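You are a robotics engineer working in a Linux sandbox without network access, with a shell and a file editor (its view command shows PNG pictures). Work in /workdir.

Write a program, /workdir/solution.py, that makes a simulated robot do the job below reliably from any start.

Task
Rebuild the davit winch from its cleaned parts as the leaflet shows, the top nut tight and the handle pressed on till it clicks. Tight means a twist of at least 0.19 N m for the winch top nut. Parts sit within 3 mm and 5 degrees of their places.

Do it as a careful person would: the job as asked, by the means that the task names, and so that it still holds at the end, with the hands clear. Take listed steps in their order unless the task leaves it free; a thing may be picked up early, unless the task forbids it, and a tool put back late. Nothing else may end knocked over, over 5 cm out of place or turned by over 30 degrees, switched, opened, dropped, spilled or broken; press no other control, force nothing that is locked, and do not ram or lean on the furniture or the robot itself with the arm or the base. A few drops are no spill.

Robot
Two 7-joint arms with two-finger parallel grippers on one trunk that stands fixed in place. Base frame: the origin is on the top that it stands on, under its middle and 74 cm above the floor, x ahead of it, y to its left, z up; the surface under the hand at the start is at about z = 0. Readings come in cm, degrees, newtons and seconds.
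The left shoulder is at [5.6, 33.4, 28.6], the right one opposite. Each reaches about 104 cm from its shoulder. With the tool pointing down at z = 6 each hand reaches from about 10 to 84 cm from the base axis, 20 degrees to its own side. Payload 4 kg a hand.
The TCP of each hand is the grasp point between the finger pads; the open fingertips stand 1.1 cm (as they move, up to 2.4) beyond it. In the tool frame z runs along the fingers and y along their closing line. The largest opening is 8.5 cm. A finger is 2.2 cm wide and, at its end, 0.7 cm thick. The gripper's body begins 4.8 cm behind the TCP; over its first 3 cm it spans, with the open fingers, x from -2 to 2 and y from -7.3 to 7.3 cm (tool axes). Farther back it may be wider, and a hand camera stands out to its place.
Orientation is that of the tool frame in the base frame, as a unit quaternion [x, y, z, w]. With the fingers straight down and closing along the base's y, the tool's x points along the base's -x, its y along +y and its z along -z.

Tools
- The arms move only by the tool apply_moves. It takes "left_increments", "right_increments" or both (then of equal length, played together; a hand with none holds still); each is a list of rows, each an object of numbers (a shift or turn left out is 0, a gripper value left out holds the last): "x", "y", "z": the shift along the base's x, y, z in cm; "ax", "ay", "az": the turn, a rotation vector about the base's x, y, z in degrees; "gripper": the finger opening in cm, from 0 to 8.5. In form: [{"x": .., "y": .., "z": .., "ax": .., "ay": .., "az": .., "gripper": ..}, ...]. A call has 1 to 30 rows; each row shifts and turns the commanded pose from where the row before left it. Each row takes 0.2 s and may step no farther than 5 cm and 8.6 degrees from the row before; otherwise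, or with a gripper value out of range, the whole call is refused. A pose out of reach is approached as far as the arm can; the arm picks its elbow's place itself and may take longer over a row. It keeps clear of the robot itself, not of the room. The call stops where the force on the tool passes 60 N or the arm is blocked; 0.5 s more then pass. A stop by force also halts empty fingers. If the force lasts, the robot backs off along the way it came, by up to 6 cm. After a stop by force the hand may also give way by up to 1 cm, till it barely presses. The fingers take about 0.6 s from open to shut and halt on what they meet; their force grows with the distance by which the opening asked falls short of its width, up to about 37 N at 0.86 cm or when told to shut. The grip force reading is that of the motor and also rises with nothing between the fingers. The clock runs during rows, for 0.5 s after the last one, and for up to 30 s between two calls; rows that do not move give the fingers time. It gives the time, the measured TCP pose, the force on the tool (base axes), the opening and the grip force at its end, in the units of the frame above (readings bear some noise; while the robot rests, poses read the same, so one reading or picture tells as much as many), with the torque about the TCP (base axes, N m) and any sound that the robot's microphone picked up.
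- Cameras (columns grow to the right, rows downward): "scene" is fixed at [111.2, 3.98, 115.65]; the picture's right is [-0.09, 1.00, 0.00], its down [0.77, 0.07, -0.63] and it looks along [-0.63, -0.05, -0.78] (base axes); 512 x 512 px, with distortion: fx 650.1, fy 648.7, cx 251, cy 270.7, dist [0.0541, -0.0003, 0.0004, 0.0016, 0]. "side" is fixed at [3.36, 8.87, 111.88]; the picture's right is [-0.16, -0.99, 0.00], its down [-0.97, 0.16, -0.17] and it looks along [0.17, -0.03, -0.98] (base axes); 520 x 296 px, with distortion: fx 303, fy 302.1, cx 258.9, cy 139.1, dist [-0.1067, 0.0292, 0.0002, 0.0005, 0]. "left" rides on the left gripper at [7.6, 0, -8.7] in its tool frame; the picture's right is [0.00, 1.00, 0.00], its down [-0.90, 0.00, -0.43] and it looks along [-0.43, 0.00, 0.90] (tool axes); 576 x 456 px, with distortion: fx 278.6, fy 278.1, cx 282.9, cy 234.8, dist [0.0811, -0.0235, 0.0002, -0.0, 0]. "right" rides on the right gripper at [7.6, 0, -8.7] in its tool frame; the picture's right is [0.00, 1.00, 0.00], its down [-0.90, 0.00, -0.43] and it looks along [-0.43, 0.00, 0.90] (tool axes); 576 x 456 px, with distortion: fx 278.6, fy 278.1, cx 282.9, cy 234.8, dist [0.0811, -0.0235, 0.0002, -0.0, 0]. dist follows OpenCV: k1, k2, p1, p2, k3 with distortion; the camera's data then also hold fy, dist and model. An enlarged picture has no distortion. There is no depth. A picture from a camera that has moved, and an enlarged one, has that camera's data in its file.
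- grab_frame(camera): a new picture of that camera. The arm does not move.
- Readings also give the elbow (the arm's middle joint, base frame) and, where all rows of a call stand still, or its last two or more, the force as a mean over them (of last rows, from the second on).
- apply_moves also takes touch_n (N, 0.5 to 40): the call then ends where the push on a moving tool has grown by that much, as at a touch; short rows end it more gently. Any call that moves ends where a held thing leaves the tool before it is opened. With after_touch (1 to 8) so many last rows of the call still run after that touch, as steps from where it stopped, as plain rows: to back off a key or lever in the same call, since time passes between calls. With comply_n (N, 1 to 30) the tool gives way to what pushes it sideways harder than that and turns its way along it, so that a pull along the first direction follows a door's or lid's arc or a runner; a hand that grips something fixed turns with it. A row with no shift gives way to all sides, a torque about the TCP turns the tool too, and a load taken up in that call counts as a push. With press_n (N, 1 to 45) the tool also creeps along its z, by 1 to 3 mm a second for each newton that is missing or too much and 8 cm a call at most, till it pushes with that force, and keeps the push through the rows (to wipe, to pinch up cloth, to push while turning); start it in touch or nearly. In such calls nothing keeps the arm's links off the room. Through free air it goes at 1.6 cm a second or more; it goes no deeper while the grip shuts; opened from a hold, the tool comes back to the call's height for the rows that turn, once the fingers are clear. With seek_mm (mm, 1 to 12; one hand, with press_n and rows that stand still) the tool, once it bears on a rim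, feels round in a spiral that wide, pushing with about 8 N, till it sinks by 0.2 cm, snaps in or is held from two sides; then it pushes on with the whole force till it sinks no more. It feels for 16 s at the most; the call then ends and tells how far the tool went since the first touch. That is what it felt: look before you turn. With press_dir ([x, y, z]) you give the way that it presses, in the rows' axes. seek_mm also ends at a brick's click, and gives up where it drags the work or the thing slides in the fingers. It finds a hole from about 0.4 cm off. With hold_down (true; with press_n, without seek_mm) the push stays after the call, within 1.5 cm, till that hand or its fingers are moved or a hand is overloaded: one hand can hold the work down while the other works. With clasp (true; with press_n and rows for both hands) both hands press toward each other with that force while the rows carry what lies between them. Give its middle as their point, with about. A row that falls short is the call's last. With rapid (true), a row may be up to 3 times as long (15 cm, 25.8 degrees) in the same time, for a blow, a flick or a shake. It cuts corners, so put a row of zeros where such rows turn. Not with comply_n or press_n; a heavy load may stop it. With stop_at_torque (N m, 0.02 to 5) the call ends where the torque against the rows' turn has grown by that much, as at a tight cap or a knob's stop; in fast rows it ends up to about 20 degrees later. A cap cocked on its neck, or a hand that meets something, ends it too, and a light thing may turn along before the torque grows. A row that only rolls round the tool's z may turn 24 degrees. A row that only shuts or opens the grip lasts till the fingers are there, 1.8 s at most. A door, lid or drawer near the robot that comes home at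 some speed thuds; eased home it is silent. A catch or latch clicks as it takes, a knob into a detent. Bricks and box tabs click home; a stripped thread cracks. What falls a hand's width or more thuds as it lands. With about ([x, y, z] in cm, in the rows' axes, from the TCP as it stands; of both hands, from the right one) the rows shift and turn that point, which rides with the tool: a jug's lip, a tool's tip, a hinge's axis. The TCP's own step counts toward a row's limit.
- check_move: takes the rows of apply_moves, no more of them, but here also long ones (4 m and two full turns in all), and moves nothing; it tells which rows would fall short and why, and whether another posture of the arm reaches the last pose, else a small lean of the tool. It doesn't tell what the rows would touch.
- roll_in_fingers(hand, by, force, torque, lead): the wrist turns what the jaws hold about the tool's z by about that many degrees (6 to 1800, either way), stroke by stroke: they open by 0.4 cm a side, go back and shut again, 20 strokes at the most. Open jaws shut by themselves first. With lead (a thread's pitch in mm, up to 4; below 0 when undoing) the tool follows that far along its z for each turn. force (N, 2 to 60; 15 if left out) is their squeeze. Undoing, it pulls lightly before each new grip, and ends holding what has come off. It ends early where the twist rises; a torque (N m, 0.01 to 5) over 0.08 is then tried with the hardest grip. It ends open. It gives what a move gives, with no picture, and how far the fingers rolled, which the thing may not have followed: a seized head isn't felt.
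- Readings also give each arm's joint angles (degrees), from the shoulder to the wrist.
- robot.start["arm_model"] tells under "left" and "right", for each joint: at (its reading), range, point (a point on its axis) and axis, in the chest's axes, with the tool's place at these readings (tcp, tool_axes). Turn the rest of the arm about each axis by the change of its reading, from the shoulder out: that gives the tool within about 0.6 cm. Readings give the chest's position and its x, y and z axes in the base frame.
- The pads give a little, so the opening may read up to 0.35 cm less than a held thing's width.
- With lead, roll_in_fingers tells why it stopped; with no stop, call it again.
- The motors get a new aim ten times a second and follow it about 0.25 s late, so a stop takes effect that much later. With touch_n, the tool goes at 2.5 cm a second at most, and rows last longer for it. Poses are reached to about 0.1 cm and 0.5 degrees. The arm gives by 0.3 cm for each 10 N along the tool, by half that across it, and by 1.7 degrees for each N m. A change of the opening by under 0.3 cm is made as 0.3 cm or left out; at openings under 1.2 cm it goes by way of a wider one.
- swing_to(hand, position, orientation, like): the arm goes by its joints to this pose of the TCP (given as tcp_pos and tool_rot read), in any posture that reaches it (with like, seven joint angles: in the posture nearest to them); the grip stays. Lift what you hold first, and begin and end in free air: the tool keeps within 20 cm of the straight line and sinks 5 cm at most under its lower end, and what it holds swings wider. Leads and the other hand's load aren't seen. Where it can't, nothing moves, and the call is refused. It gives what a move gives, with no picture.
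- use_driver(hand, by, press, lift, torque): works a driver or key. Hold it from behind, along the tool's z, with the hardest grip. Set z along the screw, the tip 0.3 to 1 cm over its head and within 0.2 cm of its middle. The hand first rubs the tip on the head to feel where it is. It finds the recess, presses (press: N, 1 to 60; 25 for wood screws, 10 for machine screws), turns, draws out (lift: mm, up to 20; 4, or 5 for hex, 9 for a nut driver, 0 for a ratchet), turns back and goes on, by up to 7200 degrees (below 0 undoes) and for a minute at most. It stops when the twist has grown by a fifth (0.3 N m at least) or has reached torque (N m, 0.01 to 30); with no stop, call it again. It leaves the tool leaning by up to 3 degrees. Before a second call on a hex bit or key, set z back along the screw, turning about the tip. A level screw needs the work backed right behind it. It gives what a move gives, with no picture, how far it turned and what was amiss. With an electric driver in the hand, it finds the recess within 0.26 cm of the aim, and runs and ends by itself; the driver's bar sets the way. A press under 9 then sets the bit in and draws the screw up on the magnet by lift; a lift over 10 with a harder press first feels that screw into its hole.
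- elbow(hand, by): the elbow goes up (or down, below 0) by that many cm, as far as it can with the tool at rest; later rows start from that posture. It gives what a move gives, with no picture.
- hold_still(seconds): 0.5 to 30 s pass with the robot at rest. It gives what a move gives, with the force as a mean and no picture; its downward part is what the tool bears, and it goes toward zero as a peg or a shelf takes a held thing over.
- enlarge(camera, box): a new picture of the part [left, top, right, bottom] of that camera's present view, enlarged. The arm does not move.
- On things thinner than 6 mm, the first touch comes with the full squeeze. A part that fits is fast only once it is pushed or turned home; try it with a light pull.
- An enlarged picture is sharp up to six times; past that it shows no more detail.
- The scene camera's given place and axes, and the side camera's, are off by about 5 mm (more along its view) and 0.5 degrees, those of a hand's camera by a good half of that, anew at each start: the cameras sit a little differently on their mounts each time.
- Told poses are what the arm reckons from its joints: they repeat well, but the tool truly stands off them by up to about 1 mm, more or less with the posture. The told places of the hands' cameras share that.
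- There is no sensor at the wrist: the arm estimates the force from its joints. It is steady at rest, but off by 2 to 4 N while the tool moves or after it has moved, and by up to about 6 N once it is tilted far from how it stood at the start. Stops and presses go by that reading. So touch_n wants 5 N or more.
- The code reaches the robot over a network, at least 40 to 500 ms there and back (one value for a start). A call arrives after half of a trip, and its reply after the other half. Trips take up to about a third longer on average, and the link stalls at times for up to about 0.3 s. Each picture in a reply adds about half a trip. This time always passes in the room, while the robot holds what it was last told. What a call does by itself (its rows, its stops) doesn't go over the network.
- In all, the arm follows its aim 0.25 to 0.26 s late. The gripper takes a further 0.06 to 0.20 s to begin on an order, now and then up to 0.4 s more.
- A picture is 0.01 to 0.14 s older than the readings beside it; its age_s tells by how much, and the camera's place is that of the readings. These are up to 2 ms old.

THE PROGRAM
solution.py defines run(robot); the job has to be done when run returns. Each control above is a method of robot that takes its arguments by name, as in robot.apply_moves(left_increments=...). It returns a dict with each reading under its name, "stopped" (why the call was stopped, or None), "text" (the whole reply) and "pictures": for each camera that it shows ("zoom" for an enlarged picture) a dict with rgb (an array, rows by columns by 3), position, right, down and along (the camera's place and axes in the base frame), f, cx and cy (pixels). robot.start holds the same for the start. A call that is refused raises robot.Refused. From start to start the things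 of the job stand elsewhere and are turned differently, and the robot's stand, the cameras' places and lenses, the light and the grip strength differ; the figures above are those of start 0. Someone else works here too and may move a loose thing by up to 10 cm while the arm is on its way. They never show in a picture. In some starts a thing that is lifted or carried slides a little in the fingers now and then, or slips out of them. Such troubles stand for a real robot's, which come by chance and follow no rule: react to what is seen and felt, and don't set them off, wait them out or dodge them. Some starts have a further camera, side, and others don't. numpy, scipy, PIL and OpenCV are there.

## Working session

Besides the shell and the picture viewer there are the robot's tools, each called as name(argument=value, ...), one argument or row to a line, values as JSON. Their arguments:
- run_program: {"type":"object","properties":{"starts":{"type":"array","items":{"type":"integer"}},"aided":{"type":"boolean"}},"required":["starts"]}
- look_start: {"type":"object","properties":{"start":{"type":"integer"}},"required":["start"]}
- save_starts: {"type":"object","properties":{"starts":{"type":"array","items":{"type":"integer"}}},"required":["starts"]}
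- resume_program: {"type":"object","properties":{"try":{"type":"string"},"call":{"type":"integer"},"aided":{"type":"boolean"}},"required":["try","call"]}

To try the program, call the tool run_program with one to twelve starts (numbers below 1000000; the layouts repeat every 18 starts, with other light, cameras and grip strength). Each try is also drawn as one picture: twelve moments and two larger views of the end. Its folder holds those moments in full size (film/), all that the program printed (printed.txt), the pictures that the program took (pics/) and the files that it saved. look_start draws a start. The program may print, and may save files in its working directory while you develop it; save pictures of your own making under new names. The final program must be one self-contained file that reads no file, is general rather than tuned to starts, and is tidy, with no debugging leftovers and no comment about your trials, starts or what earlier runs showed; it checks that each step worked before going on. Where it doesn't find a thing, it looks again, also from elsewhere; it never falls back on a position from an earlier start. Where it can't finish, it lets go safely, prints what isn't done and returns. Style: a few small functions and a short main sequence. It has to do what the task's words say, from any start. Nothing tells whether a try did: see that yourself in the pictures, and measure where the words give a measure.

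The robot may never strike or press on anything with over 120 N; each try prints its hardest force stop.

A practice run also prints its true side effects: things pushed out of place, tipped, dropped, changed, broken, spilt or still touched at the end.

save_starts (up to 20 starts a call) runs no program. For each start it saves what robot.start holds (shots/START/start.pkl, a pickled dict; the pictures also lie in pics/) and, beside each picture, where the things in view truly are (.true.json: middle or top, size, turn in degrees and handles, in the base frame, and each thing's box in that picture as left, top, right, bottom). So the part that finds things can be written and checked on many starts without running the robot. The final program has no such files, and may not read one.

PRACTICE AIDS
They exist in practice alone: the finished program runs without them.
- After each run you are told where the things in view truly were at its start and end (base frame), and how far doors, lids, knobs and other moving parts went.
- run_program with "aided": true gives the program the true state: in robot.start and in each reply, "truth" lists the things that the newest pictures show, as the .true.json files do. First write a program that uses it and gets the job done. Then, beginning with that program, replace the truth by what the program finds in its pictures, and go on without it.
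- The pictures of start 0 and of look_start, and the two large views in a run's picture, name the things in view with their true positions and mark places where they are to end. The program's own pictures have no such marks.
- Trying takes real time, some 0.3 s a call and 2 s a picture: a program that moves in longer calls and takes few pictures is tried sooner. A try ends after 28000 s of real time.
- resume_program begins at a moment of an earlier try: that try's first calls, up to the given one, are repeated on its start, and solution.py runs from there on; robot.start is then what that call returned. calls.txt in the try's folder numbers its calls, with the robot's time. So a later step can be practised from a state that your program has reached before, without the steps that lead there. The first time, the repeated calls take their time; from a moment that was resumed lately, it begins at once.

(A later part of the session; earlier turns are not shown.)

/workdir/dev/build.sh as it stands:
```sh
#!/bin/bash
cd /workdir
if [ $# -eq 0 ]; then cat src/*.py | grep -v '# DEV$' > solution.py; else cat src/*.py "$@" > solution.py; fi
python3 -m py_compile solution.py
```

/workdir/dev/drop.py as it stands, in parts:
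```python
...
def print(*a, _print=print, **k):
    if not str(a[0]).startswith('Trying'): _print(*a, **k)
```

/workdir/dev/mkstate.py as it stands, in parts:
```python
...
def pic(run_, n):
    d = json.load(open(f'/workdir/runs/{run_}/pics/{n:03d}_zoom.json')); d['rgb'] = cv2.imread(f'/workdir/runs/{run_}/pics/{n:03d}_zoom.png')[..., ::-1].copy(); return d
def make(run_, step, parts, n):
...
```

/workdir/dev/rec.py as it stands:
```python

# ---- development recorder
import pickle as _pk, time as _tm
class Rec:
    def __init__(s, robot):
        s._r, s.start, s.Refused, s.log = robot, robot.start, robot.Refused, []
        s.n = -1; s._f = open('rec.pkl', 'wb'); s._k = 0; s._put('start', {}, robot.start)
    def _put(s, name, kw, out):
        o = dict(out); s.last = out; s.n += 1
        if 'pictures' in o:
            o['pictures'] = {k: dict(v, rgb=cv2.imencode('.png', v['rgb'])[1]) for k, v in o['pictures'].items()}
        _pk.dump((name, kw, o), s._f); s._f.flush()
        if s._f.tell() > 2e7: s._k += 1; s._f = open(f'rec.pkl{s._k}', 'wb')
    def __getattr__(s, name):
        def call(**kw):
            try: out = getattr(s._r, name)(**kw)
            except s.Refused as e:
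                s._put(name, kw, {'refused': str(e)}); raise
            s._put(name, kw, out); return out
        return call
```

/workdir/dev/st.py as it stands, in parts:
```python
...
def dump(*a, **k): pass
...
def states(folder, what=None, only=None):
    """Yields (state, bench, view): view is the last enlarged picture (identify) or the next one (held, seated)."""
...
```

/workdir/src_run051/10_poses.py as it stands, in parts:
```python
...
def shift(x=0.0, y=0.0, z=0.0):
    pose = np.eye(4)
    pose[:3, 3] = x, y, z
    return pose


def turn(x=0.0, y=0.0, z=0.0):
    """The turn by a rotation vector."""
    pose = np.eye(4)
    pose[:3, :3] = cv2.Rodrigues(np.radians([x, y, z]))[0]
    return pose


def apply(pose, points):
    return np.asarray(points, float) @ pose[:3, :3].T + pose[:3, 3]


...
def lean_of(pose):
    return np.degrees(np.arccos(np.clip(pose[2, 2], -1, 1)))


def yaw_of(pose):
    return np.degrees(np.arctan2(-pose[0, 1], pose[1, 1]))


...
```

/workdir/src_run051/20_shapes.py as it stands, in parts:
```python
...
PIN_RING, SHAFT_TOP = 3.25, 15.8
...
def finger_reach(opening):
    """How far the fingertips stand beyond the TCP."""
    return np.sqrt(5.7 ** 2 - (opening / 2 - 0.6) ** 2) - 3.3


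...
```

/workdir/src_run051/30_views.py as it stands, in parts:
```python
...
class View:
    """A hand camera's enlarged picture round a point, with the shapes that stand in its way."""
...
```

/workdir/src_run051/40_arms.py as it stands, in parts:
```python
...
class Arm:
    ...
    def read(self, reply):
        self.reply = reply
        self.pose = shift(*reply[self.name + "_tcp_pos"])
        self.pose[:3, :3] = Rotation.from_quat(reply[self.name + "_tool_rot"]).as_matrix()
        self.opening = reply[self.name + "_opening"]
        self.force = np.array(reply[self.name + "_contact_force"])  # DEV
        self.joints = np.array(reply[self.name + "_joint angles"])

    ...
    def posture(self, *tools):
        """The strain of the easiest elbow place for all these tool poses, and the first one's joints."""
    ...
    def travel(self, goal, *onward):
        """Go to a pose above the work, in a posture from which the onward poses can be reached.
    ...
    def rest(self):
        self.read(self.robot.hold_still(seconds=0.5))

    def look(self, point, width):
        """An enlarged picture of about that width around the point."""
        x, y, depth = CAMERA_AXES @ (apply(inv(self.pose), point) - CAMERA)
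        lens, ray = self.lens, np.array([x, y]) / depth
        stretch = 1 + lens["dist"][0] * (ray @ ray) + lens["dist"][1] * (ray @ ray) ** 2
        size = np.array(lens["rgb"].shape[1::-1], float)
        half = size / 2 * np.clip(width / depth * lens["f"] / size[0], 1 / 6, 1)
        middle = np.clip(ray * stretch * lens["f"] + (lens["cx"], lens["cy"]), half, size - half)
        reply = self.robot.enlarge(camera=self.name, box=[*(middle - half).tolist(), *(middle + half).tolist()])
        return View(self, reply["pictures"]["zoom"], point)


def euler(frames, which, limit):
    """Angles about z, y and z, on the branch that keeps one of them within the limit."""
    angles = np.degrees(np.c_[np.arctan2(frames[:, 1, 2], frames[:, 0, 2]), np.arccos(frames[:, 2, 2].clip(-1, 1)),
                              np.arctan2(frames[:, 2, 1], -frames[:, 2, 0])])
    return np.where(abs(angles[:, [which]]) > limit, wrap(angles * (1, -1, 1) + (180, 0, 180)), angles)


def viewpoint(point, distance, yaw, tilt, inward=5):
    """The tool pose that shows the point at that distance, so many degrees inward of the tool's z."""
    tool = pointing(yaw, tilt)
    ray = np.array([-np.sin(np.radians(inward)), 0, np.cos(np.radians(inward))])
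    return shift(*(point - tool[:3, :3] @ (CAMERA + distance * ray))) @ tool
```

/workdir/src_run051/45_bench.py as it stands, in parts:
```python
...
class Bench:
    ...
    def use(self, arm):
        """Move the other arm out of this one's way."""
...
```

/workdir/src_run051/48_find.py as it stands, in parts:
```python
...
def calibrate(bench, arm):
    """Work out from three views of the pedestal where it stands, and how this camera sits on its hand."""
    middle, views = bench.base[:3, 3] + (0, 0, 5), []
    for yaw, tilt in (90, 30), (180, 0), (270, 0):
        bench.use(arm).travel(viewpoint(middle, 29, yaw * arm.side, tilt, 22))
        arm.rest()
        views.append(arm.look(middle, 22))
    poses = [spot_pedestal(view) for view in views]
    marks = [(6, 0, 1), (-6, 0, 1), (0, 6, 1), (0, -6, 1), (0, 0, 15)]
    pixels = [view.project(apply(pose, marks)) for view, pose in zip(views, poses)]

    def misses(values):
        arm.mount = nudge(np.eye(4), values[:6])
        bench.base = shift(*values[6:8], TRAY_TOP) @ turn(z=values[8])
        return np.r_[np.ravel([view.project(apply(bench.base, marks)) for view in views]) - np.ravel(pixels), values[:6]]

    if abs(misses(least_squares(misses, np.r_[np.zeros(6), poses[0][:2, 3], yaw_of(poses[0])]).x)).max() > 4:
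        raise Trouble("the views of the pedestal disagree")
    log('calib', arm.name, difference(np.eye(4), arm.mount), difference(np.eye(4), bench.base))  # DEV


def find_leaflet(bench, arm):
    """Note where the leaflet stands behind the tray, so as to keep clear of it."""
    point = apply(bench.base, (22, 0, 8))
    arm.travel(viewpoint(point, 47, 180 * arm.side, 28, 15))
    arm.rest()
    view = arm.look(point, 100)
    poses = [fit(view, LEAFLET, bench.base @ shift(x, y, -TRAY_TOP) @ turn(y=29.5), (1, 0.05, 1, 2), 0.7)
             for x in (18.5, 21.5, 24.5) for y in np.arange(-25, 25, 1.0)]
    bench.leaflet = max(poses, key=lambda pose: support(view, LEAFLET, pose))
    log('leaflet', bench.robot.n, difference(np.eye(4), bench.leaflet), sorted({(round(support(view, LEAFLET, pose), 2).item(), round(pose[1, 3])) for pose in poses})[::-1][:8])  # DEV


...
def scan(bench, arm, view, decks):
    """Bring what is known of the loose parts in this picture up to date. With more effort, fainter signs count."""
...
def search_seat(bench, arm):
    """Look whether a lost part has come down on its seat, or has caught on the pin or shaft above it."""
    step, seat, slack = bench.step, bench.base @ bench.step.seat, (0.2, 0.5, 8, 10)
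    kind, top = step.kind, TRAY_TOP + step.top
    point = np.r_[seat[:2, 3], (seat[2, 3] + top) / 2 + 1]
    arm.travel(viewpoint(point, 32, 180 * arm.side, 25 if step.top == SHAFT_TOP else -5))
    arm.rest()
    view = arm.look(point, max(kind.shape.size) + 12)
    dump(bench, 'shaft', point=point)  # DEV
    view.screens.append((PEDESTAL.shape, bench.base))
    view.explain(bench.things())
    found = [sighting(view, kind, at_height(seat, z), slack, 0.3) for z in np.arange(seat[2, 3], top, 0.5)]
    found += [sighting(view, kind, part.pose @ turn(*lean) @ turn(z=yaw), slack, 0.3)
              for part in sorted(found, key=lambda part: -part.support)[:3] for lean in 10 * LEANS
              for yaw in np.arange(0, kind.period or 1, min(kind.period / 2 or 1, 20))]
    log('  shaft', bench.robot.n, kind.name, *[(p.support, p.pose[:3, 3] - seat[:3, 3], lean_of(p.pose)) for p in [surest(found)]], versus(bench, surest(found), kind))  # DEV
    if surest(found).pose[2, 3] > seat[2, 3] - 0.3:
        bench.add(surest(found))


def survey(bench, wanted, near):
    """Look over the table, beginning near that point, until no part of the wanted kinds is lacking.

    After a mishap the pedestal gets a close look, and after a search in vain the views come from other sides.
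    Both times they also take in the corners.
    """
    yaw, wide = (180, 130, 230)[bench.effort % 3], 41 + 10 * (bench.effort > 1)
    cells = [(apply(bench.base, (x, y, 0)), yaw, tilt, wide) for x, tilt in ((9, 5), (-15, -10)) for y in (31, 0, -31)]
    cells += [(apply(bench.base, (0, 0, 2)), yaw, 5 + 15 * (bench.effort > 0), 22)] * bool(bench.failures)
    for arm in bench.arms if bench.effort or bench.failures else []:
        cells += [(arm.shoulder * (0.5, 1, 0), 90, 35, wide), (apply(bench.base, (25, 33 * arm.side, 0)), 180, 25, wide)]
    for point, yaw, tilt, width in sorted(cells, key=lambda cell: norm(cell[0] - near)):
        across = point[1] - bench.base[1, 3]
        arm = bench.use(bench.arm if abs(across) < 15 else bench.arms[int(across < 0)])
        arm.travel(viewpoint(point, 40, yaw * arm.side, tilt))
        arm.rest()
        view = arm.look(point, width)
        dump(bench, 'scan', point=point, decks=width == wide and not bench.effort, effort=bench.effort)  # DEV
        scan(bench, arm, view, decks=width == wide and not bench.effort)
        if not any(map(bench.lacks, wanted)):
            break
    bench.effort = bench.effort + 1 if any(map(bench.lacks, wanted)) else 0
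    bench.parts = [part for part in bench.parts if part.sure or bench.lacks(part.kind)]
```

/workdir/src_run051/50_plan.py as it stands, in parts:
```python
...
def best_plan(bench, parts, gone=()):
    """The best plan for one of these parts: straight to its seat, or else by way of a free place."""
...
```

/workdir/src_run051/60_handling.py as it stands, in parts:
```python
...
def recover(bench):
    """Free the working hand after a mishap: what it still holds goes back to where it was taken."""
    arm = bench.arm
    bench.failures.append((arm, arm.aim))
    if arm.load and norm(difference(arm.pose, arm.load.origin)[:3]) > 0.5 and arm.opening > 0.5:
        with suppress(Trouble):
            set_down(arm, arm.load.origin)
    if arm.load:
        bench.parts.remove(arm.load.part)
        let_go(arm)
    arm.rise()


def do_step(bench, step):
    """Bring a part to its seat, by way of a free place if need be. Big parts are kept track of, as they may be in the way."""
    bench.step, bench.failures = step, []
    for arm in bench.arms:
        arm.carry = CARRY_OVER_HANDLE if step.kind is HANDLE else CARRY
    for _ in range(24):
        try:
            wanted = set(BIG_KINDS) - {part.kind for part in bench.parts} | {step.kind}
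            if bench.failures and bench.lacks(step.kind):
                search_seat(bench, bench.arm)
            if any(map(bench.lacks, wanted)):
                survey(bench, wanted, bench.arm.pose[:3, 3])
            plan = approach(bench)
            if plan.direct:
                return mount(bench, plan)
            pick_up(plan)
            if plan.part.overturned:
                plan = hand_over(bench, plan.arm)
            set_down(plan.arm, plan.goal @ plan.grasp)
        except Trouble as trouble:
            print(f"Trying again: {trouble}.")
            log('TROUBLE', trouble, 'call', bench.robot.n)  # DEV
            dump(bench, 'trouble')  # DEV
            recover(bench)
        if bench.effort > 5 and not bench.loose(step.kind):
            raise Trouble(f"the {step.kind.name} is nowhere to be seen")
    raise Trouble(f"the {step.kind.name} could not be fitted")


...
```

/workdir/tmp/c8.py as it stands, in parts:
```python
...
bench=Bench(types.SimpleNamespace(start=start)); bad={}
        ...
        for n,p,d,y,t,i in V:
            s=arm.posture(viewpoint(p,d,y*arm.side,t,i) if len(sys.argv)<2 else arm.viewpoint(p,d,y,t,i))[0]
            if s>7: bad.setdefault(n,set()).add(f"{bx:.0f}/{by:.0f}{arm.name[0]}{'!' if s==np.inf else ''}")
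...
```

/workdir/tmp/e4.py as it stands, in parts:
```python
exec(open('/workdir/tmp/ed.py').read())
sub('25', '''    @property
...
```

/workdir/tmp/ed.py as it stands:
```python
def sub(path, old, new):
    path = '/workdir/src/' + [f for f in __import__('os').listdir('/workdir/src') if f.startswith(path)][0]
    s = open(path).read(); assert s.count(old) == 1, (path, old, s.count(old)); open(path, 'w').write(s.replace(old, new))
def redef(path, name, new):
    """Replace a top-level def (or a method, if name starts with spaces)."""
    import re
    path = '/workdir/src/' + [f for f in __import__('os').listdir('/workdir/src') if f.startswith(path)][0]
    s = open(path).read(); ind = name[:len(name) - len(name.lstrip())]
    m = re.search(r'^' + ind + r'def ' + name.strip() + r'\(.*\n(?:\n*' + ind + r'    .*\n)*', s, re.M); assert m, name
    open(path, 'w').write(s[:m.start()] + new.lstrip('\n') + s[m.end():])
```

```bash
cd /workdir && python3 - <<'E'
exec(open('tmp/ed.py').read())
sub('40', """        return View(self, reply["pictures"]["zoom"], point)
""", """        return View(self, reply["pictures"]["zoom"], point)

    def inspect(self, point, width, distance, yaw, tilt, inward=5):
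        \"\"\"Look at the point from a viewpoint, or from the nearest one that the arm can take up. The right arm mirrors the yaw.\"\"\"
        tools = [viewpoint(point, distance, (yaw + 20 * i) * self.side, tilt + 8 * j, inward)
                 for i, j in sorted(product(range(-3, 4), repeat=2), key=norm)]
        self.travel(next((tool for tool in tools if self.posture(tool)[0] < 7), tools[0]))
        self.rest()
        return self.look(point, width)
""")
sub('48', """    middle, views = bench.base[:3, 3] + (0, 0, 5), []
    for yaw, tilt in (90, 30), (180, 0), (270, 0):
        bench.use(arm).travel(viewpoint(middle, 29, yaw * arm.side, tilt, 22))
        arm.rest()
        views.append(arm.look(middle, 22))
""", """    views = [bench.use(arm).inspect(apply(bench.base, (0, 0, 5)), 22, 29, yaw, tilt, 22) for yaw, tilt in ((90, 30), (180, 0), (270, 0))]
""")
sub('48', """    point = apply(bench.base, (22, 0, 8))
    arm.travel(viewpoint(point, 47, 180 * arm.side, 28, 15))
    arm.rest()
    view = arm.look(point, 100)
""", """    view = arm.inspect(apply(bench.base, (22, 0, 8)), 100, 47, 180, 28, 15)
""")
sub('48', """    arm.travel(viewpoint(point, 32, 180 * arm.side, 25 if step.top == SHAFT_TOP else -5))
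    arm.rest()
    view = arm.look(point, max(kind.shape.size) + 12)
""", """    view = arm.inspect(point, max(kind.shape.size) + 12, 32, 180, 25 if step.top == SHAFT_TOP else -5)
""")
sub('48', """        arm = bench.use(bench.arm if abs(across) < 15 else bench.arms[int(across < 0)])
        arm.travel(viewpoint(point, 40, yaw * arm.side, tilt))
        arm.rest()
        view = arm.look(point, width)
        dump(bench, 'scan', point=point, decks=width == wide and not bench.effort, effort=bench.effort)  # DEV
        scan(bench, arm, view, decks=width == wide and not bench.effort)
""", """        with suppress(Trouble):
            arm = bench.use(bench.arm if abs(across) < 15 else bench.arms[int(across < 0)])
            view = arm.inspect(point, width, 40, yaw, tilt)
            dump(bench, 'scan', point=point, decks=width == wide and not bench.effort, effort=bench.effort)  # DEV
            scan(bench, arm, view, decks=width == wide and not bench.effort)
""")
sub('60', """                search_seat(bench, bench.arm)
""", """                with suppress(Trouble):
                    search_seat(bench, bench.arm)
""")
E
sed -i 's/arm.viewpoint(p,d,y,t,i)/vp(arm,p,d,y,t,i)/; 2i def vp(arm,p,d,y,t,i):\n    got=[]; arm.travel=got.append; arm.rest=lambda:0; arm.look=lambda *a:0; arm.inspect(p,1,d,y,t,i); return got[0]' tmp/c8.py; sed -i 's/if s>7/if s>5.5/' tmp/c8.py; OMP_NUM_THREADS=1 python3 tmp/c8.py 1 | cut -c1-160; awk '$1>80 && $1<200 {printf "%s:%s%s ", $1, int($2), substr($4,1,1)}' runs/051_start186/calls.txt; ls runs/051_start186/pics | grep png | tr '\n' ' ' | sed 's/_zoom.png//g'; cat tmp/grid.py
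```

```text
ped2 31/-9l
81:195e 82:198c 83:203a 84:203c 85:206a 86:208h 87:208e 88:209e 89:214e 90:218e 91:219e 92:221c 93:223a 94:224h 95:225e 96:227e 97:238c 98:242a 99:248a 100:249a 101:249e 102:261a 103:262a 104:264a 105:266a 106:267a 107:269a 108:270a 109:272a 110:272c 111:275a 112:276h 113:276e 114:279c 115:281a 116:282h 117:282e 118:283c 119:284a 120:286h 121:286e 122:286c 123:288a 124:289h 125:290e 126:290e 127:292c 128:295a 129:296h 130:296e 131:297e 132:299c 133:302a 134:303c 135:306a 136:307h 137:308e 138:308e 139:317c 140:319a 141:325a 142:326a 143:326e 144:337a 145:338a 146:339a 147:341a 148:342a 149:344a 150:344a 151:346a 152:347a 153:348a 154:349c 155:353a 156:354h 157:354e 158:356c 159:359a 160:361h 161:361e 162:361c 163:363a 164:364h 165:364e 166:365c 167:366a 168:368h 169:368e 170:368e 171:370c 172:376a 173:376c 174:379a 175:380h 176:381e 177:381e 178:384c 179:387a 180:387c 181:391a 182:392h 183:392e 184:393e 185:401c 186:403a 187:409a 188:410a 189:410e 190:414c 191:421a 192:427a 193:433a 194:434a 195:435e 196:445a 197:446a 198:447a 199:448a 000_left.png 000_right.png 000_scene.png 000_side.png 008 013 018 023 031 036 041 046 051 052 053 055 056 058 059 061 062 064 065 067 068 070 075 076 077 079 080 081 083 088 089 090 092 093 094 099 100 101 102 104 105 112 113 114 116 117 121 122 129 143 147 151 155 156 161 162 169 170 176 191 196 200 204 205 212 213 219 220 226 233 252 257 261 265 266 272 273 280 281 282 289 311 322 333 339 352 359 369 383 390 399 413 422 429 443 454 460 474 484 489 508 520 529 536 556 569 577 582 595 602 608 622 632 640 654 668 673 690 694 698 702 703 704 705 711 712 718 719 723 724 730 731 732 733 735 736 737 743 744 749 766 779 787 792 803 813 820 833 840 845 856 929 936 948 958 import sys,glob
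from PIL import Image, ImageDraw
# usage: grid.py out cols rot scale files...
out,cols,rot,sc=sys.argv[1],int(sys.argv[2]),int(sys.argv[3]),float(sys.argv[4]); fs=sys.argv[5:]
ims=[Image.open(f).convert('RGB').rotate(rot,expand=True) for f in fs]
ims=[i.resize((int(i.width*sc),int(i.height*sc)),Image.LANCZOS) for i in ims]
w=max(i.width for i in ims);h=max(i.height for i in ims)
W=Image.new('RGB',(w*cols,h*((len(ims)+cols-1)//cols)))
for i,im in enumerate(ims):
    ImageDraw.Draw(im).text((3,3),fs[i].split('/')[-1][:-4],fill=(255,255,0))
    W.paste(im,((i%cols)*w,(i//cols)*h))
W.save(out)
```

```bash
cd /workdir && P=runs/051_start186/pics; python3 tmp/grid.py tmp/a.png 4 0 0.55 $(for n in 129 191 252 311 322 673 690 694; do echo $P/${n}_zoom.png; done); for f in runs/*_start{6,24,42,60,78,114,150}; do [ -f $f/log.txt ] && { echo $f; grep -v "^    play" $f/log.txt | awk '/^SURVEY/,/RESULT/' | grep "PLAN\|gripped\|TROUB\|held\|DROP" | cut -c1-140; }; done 2>/dev/null | tail -22
```

```text
runs/016_start42
runs/022_start60
PLAN aside large gear right 9.08 [16.15 32.06  0.7 ] tilt 26 w 4.10 yaw 172 172 [27.99 17.38  4.27] call 94 t 225.70
  gripped 3.80 4.09
PLAN direct large gear right 4.64 [27.62 17.42  1.97] tilt 60 w 4.10 yaw -179 115 [34.92  2.94  5.48] call 112 t 278.90
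  gripped 3.84 4.10
  held 126 large gear 0.57 [-0.03  0.03 -0.08 -0.37  0.25 -0.05] true large gear off [0.01 0.02 0.05] tilt 0 yaw -34.0
runs/032_start78
PLAN aside large gear right 9.77 [16.07 32.08  0.71] tilt 26 w 4.09 yaw 170 170 [28.14 17.39  4.28] call 99 t 184.00
  gripped 3.81 4.09
PLAN direct large gear left 5.26 [27.61 17.53  1.93] tilt 60 w 4.10 yaw -108 -115 [34.87 -0.05  5.48] call 118 t 163.40
  gripped 3.87 4.10
  held 137 large gear 0.70 [-0.01  0.05 -0.01  0.22  0.09  0.2 ] None
runs/035_start114
runs/045_start114
PLAN aside large gear right 9.90 [16.1  31.91  0.7 ] tilt 26 w 4.10 yaw 169 169 [27.73 17.31  4.27] call 97 t 223.40
  gripped 3.89 4.09
PLAN direct large gear left 5.09 [27.55 17.4   1.97] tilt 60 w 4.10 yaw -107 -115 [34.88 -0.16  5.48] call 114 t 200.80
  gripped 3.89 4.10
  held 132 large gear 0.76 [ 0.05  0.01 -0.01  0.1  -0.28 -0.06] true large gear off [ 0.05 -0.01 -0.02] tilt 0 yaw 23.0
```

View /workdir/tmp/a.png

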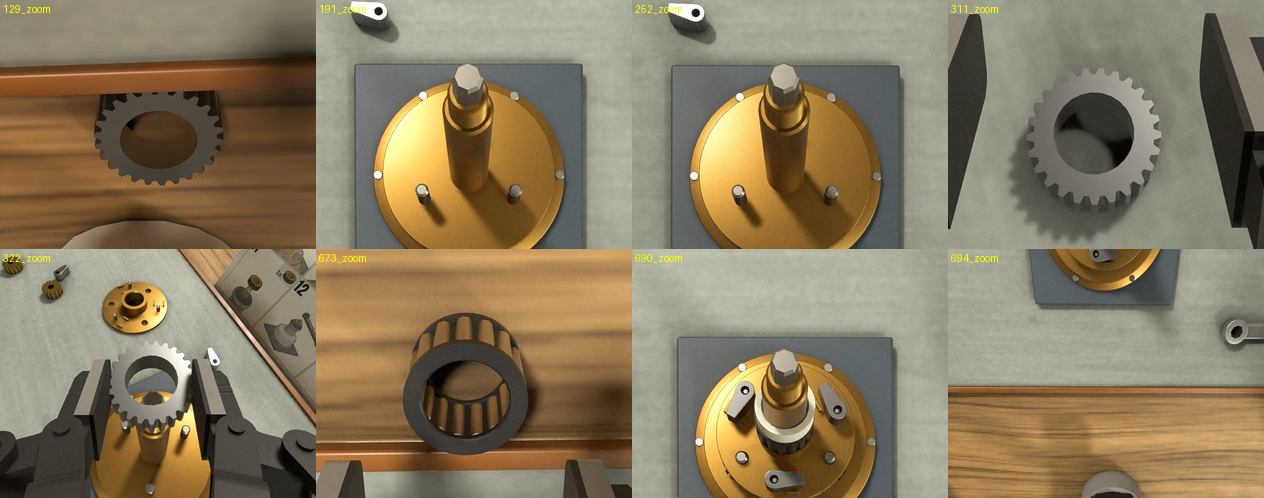

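```bash
cd /workdir && dev/build.sh dev/rec.py dev/truth.py
```

```text
(no output)
```

run_program(
  starts=[185,186],
  aided=true,
)

```text
start 185: the program ran to its end; ended at 1381 s after 677 calls; force stops 0; side effects: none; picture: runs/052_start185/film.png
truly, at the start (base frame, cm): large winch gear middle [10.2, -10.0, 0.7], turned 77.0 degrees; small winch gear middle [11.2, 26.0, 0.7], turned -37.0 degrees; small winch gear middle [27.5, 27.0, 1.9], turned 94.0 degrees; small winch gear middle [23.1, 26.8, 1.9], turned -149.0 degrees; gear carrier middle [37.8, 8.0, 2.2], turned 107.0 degrees; winch pawl middle [28.7, 6.2, 1.9], turned -20.0 degrees; winch pawl middle [15.1, 21.0, 1.9], turned -93.0 degrees; winch pawl middle [15.5, 0.2, 1.9], turned -86.0 degrees; roller bearing middle [40.3, 19.5, 2.5], turned -11.0 degrees; bearing spacer middle [33.6, 21.2, 2.0], turned -173.0 degrees; roller bearing middle [50.9, 17.0, 1.3], turned 3.0 degrees; winch drum middle [38.7, -25.7, 6.4], turned -5.0 degrees; winch top plate middle [40.6, -40.6, 2.3], turned -90.0 degrees; winch top nut middle [30.5, -35.6, 1.8], turned -59.0 degrees; winch handle middle [20.6, -31.1, 4.9], turned -90.0 degrees; winch pedestal middle [30.6, -8.6, 9.1], turned -90.0 degrees
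truly, at the end (base frame, cm): large winch gear middle [30.5, -8.6, 3.9], turned 96.0 degrees; small winch gear middle [29.0, -11.4, 3.9], turned -102.0 degrees; small winch gear middle [33.9, -8.6, 3.9], turned 138.0 degrees; small winch gear middle [28.9, -5.8, 3.9], turned 18.0 degrees; gear carrier middle [30.6, -8.6, 5.6], turned -90.0 degrees; winch pawl middle [32.3, -5.8, 5.8], turned 151.0 degrees; roller bearing middle [30.6, -8.5, 7.8], turned -15.0 degrees; bearing spacer middle [30.6, -8.5, 9.9], turned -172.0 degrees; roller bearing middle [30.6, -8.5, 12.0], turned 0.0 degrees; winch drum middle [30.6, -8.5, 8.4], turned -5.0 degrees; winch top plate middle [30.6, -8.5, 13.9], turned -90.0 degrees; winch top nut middle [30.6, -8.6, 14.7], turned -118.0 degrees; winch handle middle [30.6, -16.1, 19.2], turned -90.0 degrees
Trying again: the small gear is not in the fingers.
The winch is rebuilt: the top nut is tight and the handle has clicked.

start 186: the program ran to its end; ended at 1639 s after 741 calls; force stops 0; side effects: none; picture: runs/052_start186/film.png
truly, at the start (base frame, cm): large winch gear middle [16.1, 32.0, 0.7], turned 32.0 degrees; small winch gear middle [21.8, 39.2, 1.9], turned 117.0 degrees; small winch gear middle [31.6, 27.0, 1.9], turned -80.0 degrees; small winch gear middle [27.3, 34.5, 1.9], turned 50.0 degrees; gear carrier middle [41.2, 19.6, 2.2], turned -179.0 degrees; winch pawl middle [46.3, 7.8, 1.9], turned 78.0 degrees; winch pawl middle [16.9, 4.2, 0.7], turned -55.0 degrees; winch pawl middle [33.6, 29.7, 1.9], turned 30.0 degrees; roller bearing middle [55.0, 35.3, 1.3], turned 94.0 degrees; bearing spacer middle [39.3, 38.5, 2.0], turned -46.0 degrees; roller bearing middle [47.8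, 39.6, 2.8], turned 140.0 degrees; winch drum middle [43.1, -17.6, 6.4], turned -90.0 degrees; winch top plate middle [45.6, -30.6, 2.3], turned -90.0 degrees; winch top nut middle [55.1, -30.7, 0.6], turned 100.0 degrees; winch handle middle [25.6, -21.1, 4.9], turned -90.0 degrees; winch pedestal middle [35.6, 1.4, 9.1], turned -90.0 degrees
truly, at the end (base frame, cm): large winch gear middle [35.6, 1.5, 3.9], turned 24.0 degrees; small winch gear middle [34.0, -1.4, 3.9], turned 122.0 degrees; small winch gear middle [34.0, 4.3, 3.9], turned -162.0 degrees; small winch gear middle [38.8, 1.4, 3.9], turned 26.0 degrees; gear carrier middle [35.6, 1.4, 5.6], turned 150.0 degrees; winch pawl middle [32.4, 1.5, 5.8], turned -89.0 degrees; winch pawl middle [37.2, -1.5, 5.8], turned 29.0 degrees; winch pawl middle [37.4, 4.3, 5.8], turned 150.0 degrees; roller bearing middle [35.6, 1.4, 12.0], turned 91.0 degrees; bearing spacer middle [35.6, 1.4, 9.9], turned -32.0 degrees; roller bearing middle [35.6, 1.4, 7.8], turned 155.0 degrees; winch drum middle [35.7, 1.4, 8.4], turned -92.0 degrees; winch top plate middle [35.6, 1.5, 13.9], turned -90.0 degrees; winch top nut middle [35.6, 1.4, 14.7], turned 54.0 degrees; winch handle middle [35.5, -6.1, 19.2], turned -91.0 degrees; watermaker pressure knob middle [59.8, -71.0, 39.0], turned to 0.0 degrees (shut 0.0, open 180.0)
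truly, parts that move: watermaker pressure knob turns from 0 (shut) to 180 (open) degrees: 0 at the start, 0 to 0 on the way, 0 at the end
Trying again: the small gear is not in the fingers.
Trying again: the pawl is not in the fingers.
The winch is rebuilt: the top nut is tight and the handle has clicked.
```

```bash
cd /workdir; grep -v "^    play" runs/052_start186/log.txt | awk '/^SURVEY/,/RESULT/' | cut -c1-150; for s in 185 186; do grep -B5 "TROUBLE" runs/052_start$s/log.txt | cut -c1-130; done; cat > tmp/c9.py <<'E'
exec(open('/workdir/dev/st.py').read())
for s,bench,view in states('052_start186','identify'):
    if s['known'] is None: continue
    part=bench.parts[s['known']]; p0=part.pose
    for dx,dy,yaw in product((0,-.1),(0,.3),(0,4,8,12)):
        part.pose=shift(dx,dy)@p0@turn(z=yaw); p=best_plan(bench,[part]); h=p.hold
        loc=apply(inv(h.tool@shift(z=finger_reach(h.width))),apply(part.pose,[(0,0,0),(0,0,.7),(0,0,1.4)]))
        print(dx,dy,yaw,p.direct,p.arm.name,f'{p.cost:.1f} hold {h.cost:.1f} w {h.width:.2f} tilt {180-lean_of(h.tool):.0f} yaw {yaw_of(h.tool):.0f}', loc[:,[0,2]].round(2).tolist())
    break
E
OMP_NUM_THREADS=1 python3 tmp/c9.py
```

```text
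SURVEY 15 lacks [] call 97
PLAN aside large gear right 10.17 [16.17 32.04  0.71] tilt 26 w 4.09 yaw 177 177 [28.14 17.43  4.28] call 97 t 203.70
  found 102 large gear 0.54 [16.25 31.96  0.69] lean 0 yaw 8 true large gear off [ 0.15 -0.04 -0.01] tilt 0 yaw 32.0 | large g:0.54 large g:0.54 large
  gripped 3.87 4.10
PLAN direct large gear left 5.52 [27.65 17.55  1.89] tilt 60 w 4.10 yaw -107 -116 [34.82 -0.09  5.48] call 115 t 184.40
  found 122 large gear 0.81 [27.39 17.52  1.91] lean 0 yaw 8 true large gear off [-0.11 -0.08  0.01] tilt 0 yaw 32.0 | large g:0.81 large g:0.81 large
  gripped 3.85 4.10
  held 133 large gear 0.77 [-0.   -0.02 -0.01  0.28  0.02  0.36] true large gear off [-0.07 -0.05  0.02] tilt 0 yaw 24.0
  base [-0.09  0.    0.    0.01 -0.    0.09] 0.32
  lowered [ 0.04 -0.01 -0.03  0.43  0.1   0.06] [-1.1 -2.5  6.1]
  found 143 large gear 0.77 [35.48  1.43  3.88] lean 0 yaw 0 true large gear off [-0.12 -0.07 -0.02] tilt 0 yaw 24.0 | large g:0.77 large g:0.77 large
RESULT 143 large gear [-0.06  0.01  0.01  0.12  0.01  0.53] true large gear off [-0.12 -0.07 -0.02] tilt 0 yaw 24.0
    play right 1 {} 434.20 [11.47 25.9   5.3 ] [ 1.3 -2.8  0.8] 3.40 None 
    play right 1 {} 435.00 [11.66 25.91  5.34] [ 0.6 -3.4  0.4] 3.40 None 
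    play right 1 {} 435.80 [11.46 25.82  5.33] [ 1.3 -3.1  1.5] 3.40 None 
    play right 4 {'touch_n': 9} 437.30 [11.6  25.94  3.11] [ 1.1 -4.4  1.6] 3.40 None 
    play right 1 {} 438.50 [11.61 25.93  3.09] [ 1.  -4.4  1.5] 0.00 None 
TROUBLE the small gear is not in the fingers call 209
    play left 1 {} 487.30 [22.03 40.32  3.74] [-1.7  0.7  1.3] 2.44 None 
  gripped 2.44 2.65
    play left 3 {'touch_n': 25} 489.00 [22.04 40.38  6.04] [-1.7  1.2  0.5] 2.44 None 
    play left 4 {} 490.50 [22.05 40.46 22.46] [-1.3  0.4  0.1] 2.44 None 
    play left 30 {} 494.60 [28.7  24.89 22.43] [-2.3 -1.8 -2.4] 0.00 stopped in row 16 (left hand): the held thing left the tool; 
TROUBLE the small gear is not in the fingers call 215
--
    play left 4 {'touch_n': 9} 868.20 [15.67  3.97  3.18] [-0.7 -0.8 -1.9] 3.23 None 
    play left 1 {} 869.50 [15.66  3.99  3.21] [-0.8 -0.8 -1.2] 2.40 None 
  gripped 2.40 2.39
    play left 3 {'touch_n': 25} 871.90 [15.77  4.    5.26] [-1.2  0.   0.2] 2.40 None 
    play left 4 {} 873.70 [15.75  3.99 22.61] [-2.  -2.4 -1.6] 0.00 stopped in row 4 (left hand): the held thing left the tool; th
TROUBLE the pawl is not in the fingers call 400
0 0 0 False right 9.2 hold 1.3 w 4.09 tilt 26 yaw 177 [[0.88, 0.78], [0.57, 0.15], [0.27, -0.48]]
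0 0 4 False right 9.3 hold 1.2 w 4.09 tilt 26 yaw 166 [[1.01, 0.71], [0.71, 0.08], [0.4, -0.55]]
0 0 8 False right 8.7 hold 1.2 w 4.09 tilt 26 yaw 170 [[1.01, 0.71], [0.71, 0.08], [0.4, -0.55]]
0 0 12 False right 8.6 hold 1.2 w 4.09 tilt 26 yaw 174 [[1.01, 0.71], [0.71, 0.08], [0.4, -0.55]]
0 0.3 0 False right 9.5 hold 1.3 w 4.09 tilt 26 yaw 177 [[0.88, 0.78], [0.57, 0.15], [0.27, -0.48]]
0 0.3 4 False right 9.4 hold 1.2 w 4.09 tilt 26 yaw 166 [[1.01, 0.71], [0.71, 0.08], [0.4, -0.55]]
0 0.3 8 False right 8.8 hold 1.2 w 4.09 tilt 26 yaw 170 [[1.01, 0.71], [0.71, 0.08], [0.4, -0.55]]
0 0.3 12 False right 8.8 hold 1.2 w 4.09 tilt 26 yaw 174 [[1.01, 0.71], [0.71, 0.08], [0.4, -0.55]]
-0.1 0 0 False right 9.3 hold 1.3 w 4.09 tilt 26 yaw 177 [[0.88, 0.78], [0.57, 0.15], [0.27, -0.48]]
-0.1 0 4 False right 9.2 hold 1.2 w 4.09 tilt 26 yaw 166 [[1.01, 0.71], [0.71, 0.08], [0.4, -0.55]]
-0.1 0 8 False right 8.8 hold 1.2 w 4.09 tilt 26 yaw 170 [[1.01, 0.71], [0.71, 0.08], [0.4, -0.55]]
-0.1 0 12 False right 8.7 hold 1.2 w 4.09 tilt 26 yaw 174 [[1.01, 0.71], [0.71, 0.08], [0.4, -0.55]]
-0.1 0.3 0 False right 9.6 hold 1.3 w 4.09 tilt 26 yaw 177 [[0.88, 0.78], [0.57, 0.15], [0.27, -0.48]]
-0.1 0.3 4 False right 9.3 hold 1.2 w 4.09 tilt 26 yaw 166 [[1.01, 0.71], [0.71, 0.08], [0.4, -0.55]]
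-0.1 0.3 8 False right 8.9 hold 1.2 w 4.09 tilt 26 yaw 170 [[1.01, 0.71], [0.71, 0.08], [0.4, -0.55]]
-0.1 0.3 12 False right 8.9 hold 1.2 w 4.09 tilt 26 yaw 174 [[1.01, 0.71], [0.71, 0.08], [0.4, -0.55]]
```

```bash
cd /workdir && dev/build.sh && python3 dev/lint.py | grep -v "unused local" | head -20; grep -n "log(\|log_\|dump(\|DEV\|truth" solution.py | head; wc solution.py; diff tmp/final_051.py solution.py | head -120
```

```text
unused globals {'run'}
stored never read set()
1602 lines; longest 145
['    def is_open(self, points):', '        return self.is_open(part.middle) and not any(clashes)', '        view.free &= bench.is_open(view.ground(np.dstack(np.meshgrid(*map(np.arange, view.size))), 0.7))']
 1602 10260 81193 solution.py
825a826,833
>     def inspect(self, point, width, distance, yaw, tilt, inward=5):
>         """Look at the point from a viewpoint, or from the nearest one that the arm can take up. The right arm mirrors the yaw."""
>         tools = [viewpoint(point, distance, (yaw + 20 * i) * self.side, tilt + 8 * j, inward)
>                  for i, j in sorted(product(range(-3, 4), repeat=2), key=norm)]
>         self.travel(next((tool for tool in tools if self.posture(tool)[0] < 7), tools[0]))
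>         self.rest()
>         return self.look(point, width)
> 
947,951c955
<     middle, views = bench.base[:3, 3] + (0, 0, 5), []
<     for yaw, tilt in (90, 30), (180, 0), (270, 0):
<         bench.use(arm).travel(viewpoint(middle, 29, yaw * arm.side, tilt, 22))
<         arm.rest()
<         views.append(arm.look(middle, 22))
---
>     views = [bench.use(arm).inspect(apply(bench.base, (0, 0, 5)), 22, 29, yaw, tilt, 22) for yaw, tilt in ((90, 30), (180, 0), (270, 0))]
967,970c971
<     point = apply(bench.base, (22, 0, 8))
<     arm.travel(viewpoint(point, 47, 180 * arm.side, 28, 15))
<     arm.rest()
<     view = arm.look(point, 100)
---
>     view = arm.inspect(apply(bench.base, (22, 0, 8)), 100, 47, 180, 28, 15)
1110,1112c1111
<     arm.travel(viewpoint(point, 32, 180 * arm.side, 25 if step.top == SHAFT_TOP else -5))
<     arm.rest()
<     view = arm.look(point, max(kind.shape.size) + 12)
---
>     view = arm.inspect(point, max(kind.shape.size) + 12, 32, 180, 25 if step.top == SHAFT_TOP else -5)
1136,1140c1135,1138
<         arm = bench.use(bench.arm if abs(across) < 15 else bench.arms[int(across < 0)])
<         arm.travel(viewpoint(point, 40, yaw * arm.side, tilt))
<         arm.rest()
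<         view = arm.look(point, width)
<         scan(bench, arm, view, decks=width == wide and not bench.effort)
---
>         with suppress(Trouble):
>             arm = bench.use(bench.arm if abs(across) < 15 else bench.arms[int(across < 0)])
>             view = arm.inspect(point, width, 40, yaw, tilt)
>             scan(bench, arm, view, decks=width == wide and not bench.effort)
1571c1569,1570
<                 search_seat(bench, bench.arm)
---
>                 with suppress(Trouble):
>                     search_seat(bench, bench.arm)
```

```bash
cd /workdir && cp solution.py tmp/final_053.py && rm -rf src_run053 && cp -r src src_run053 && echo ok
```

```text
ok
```

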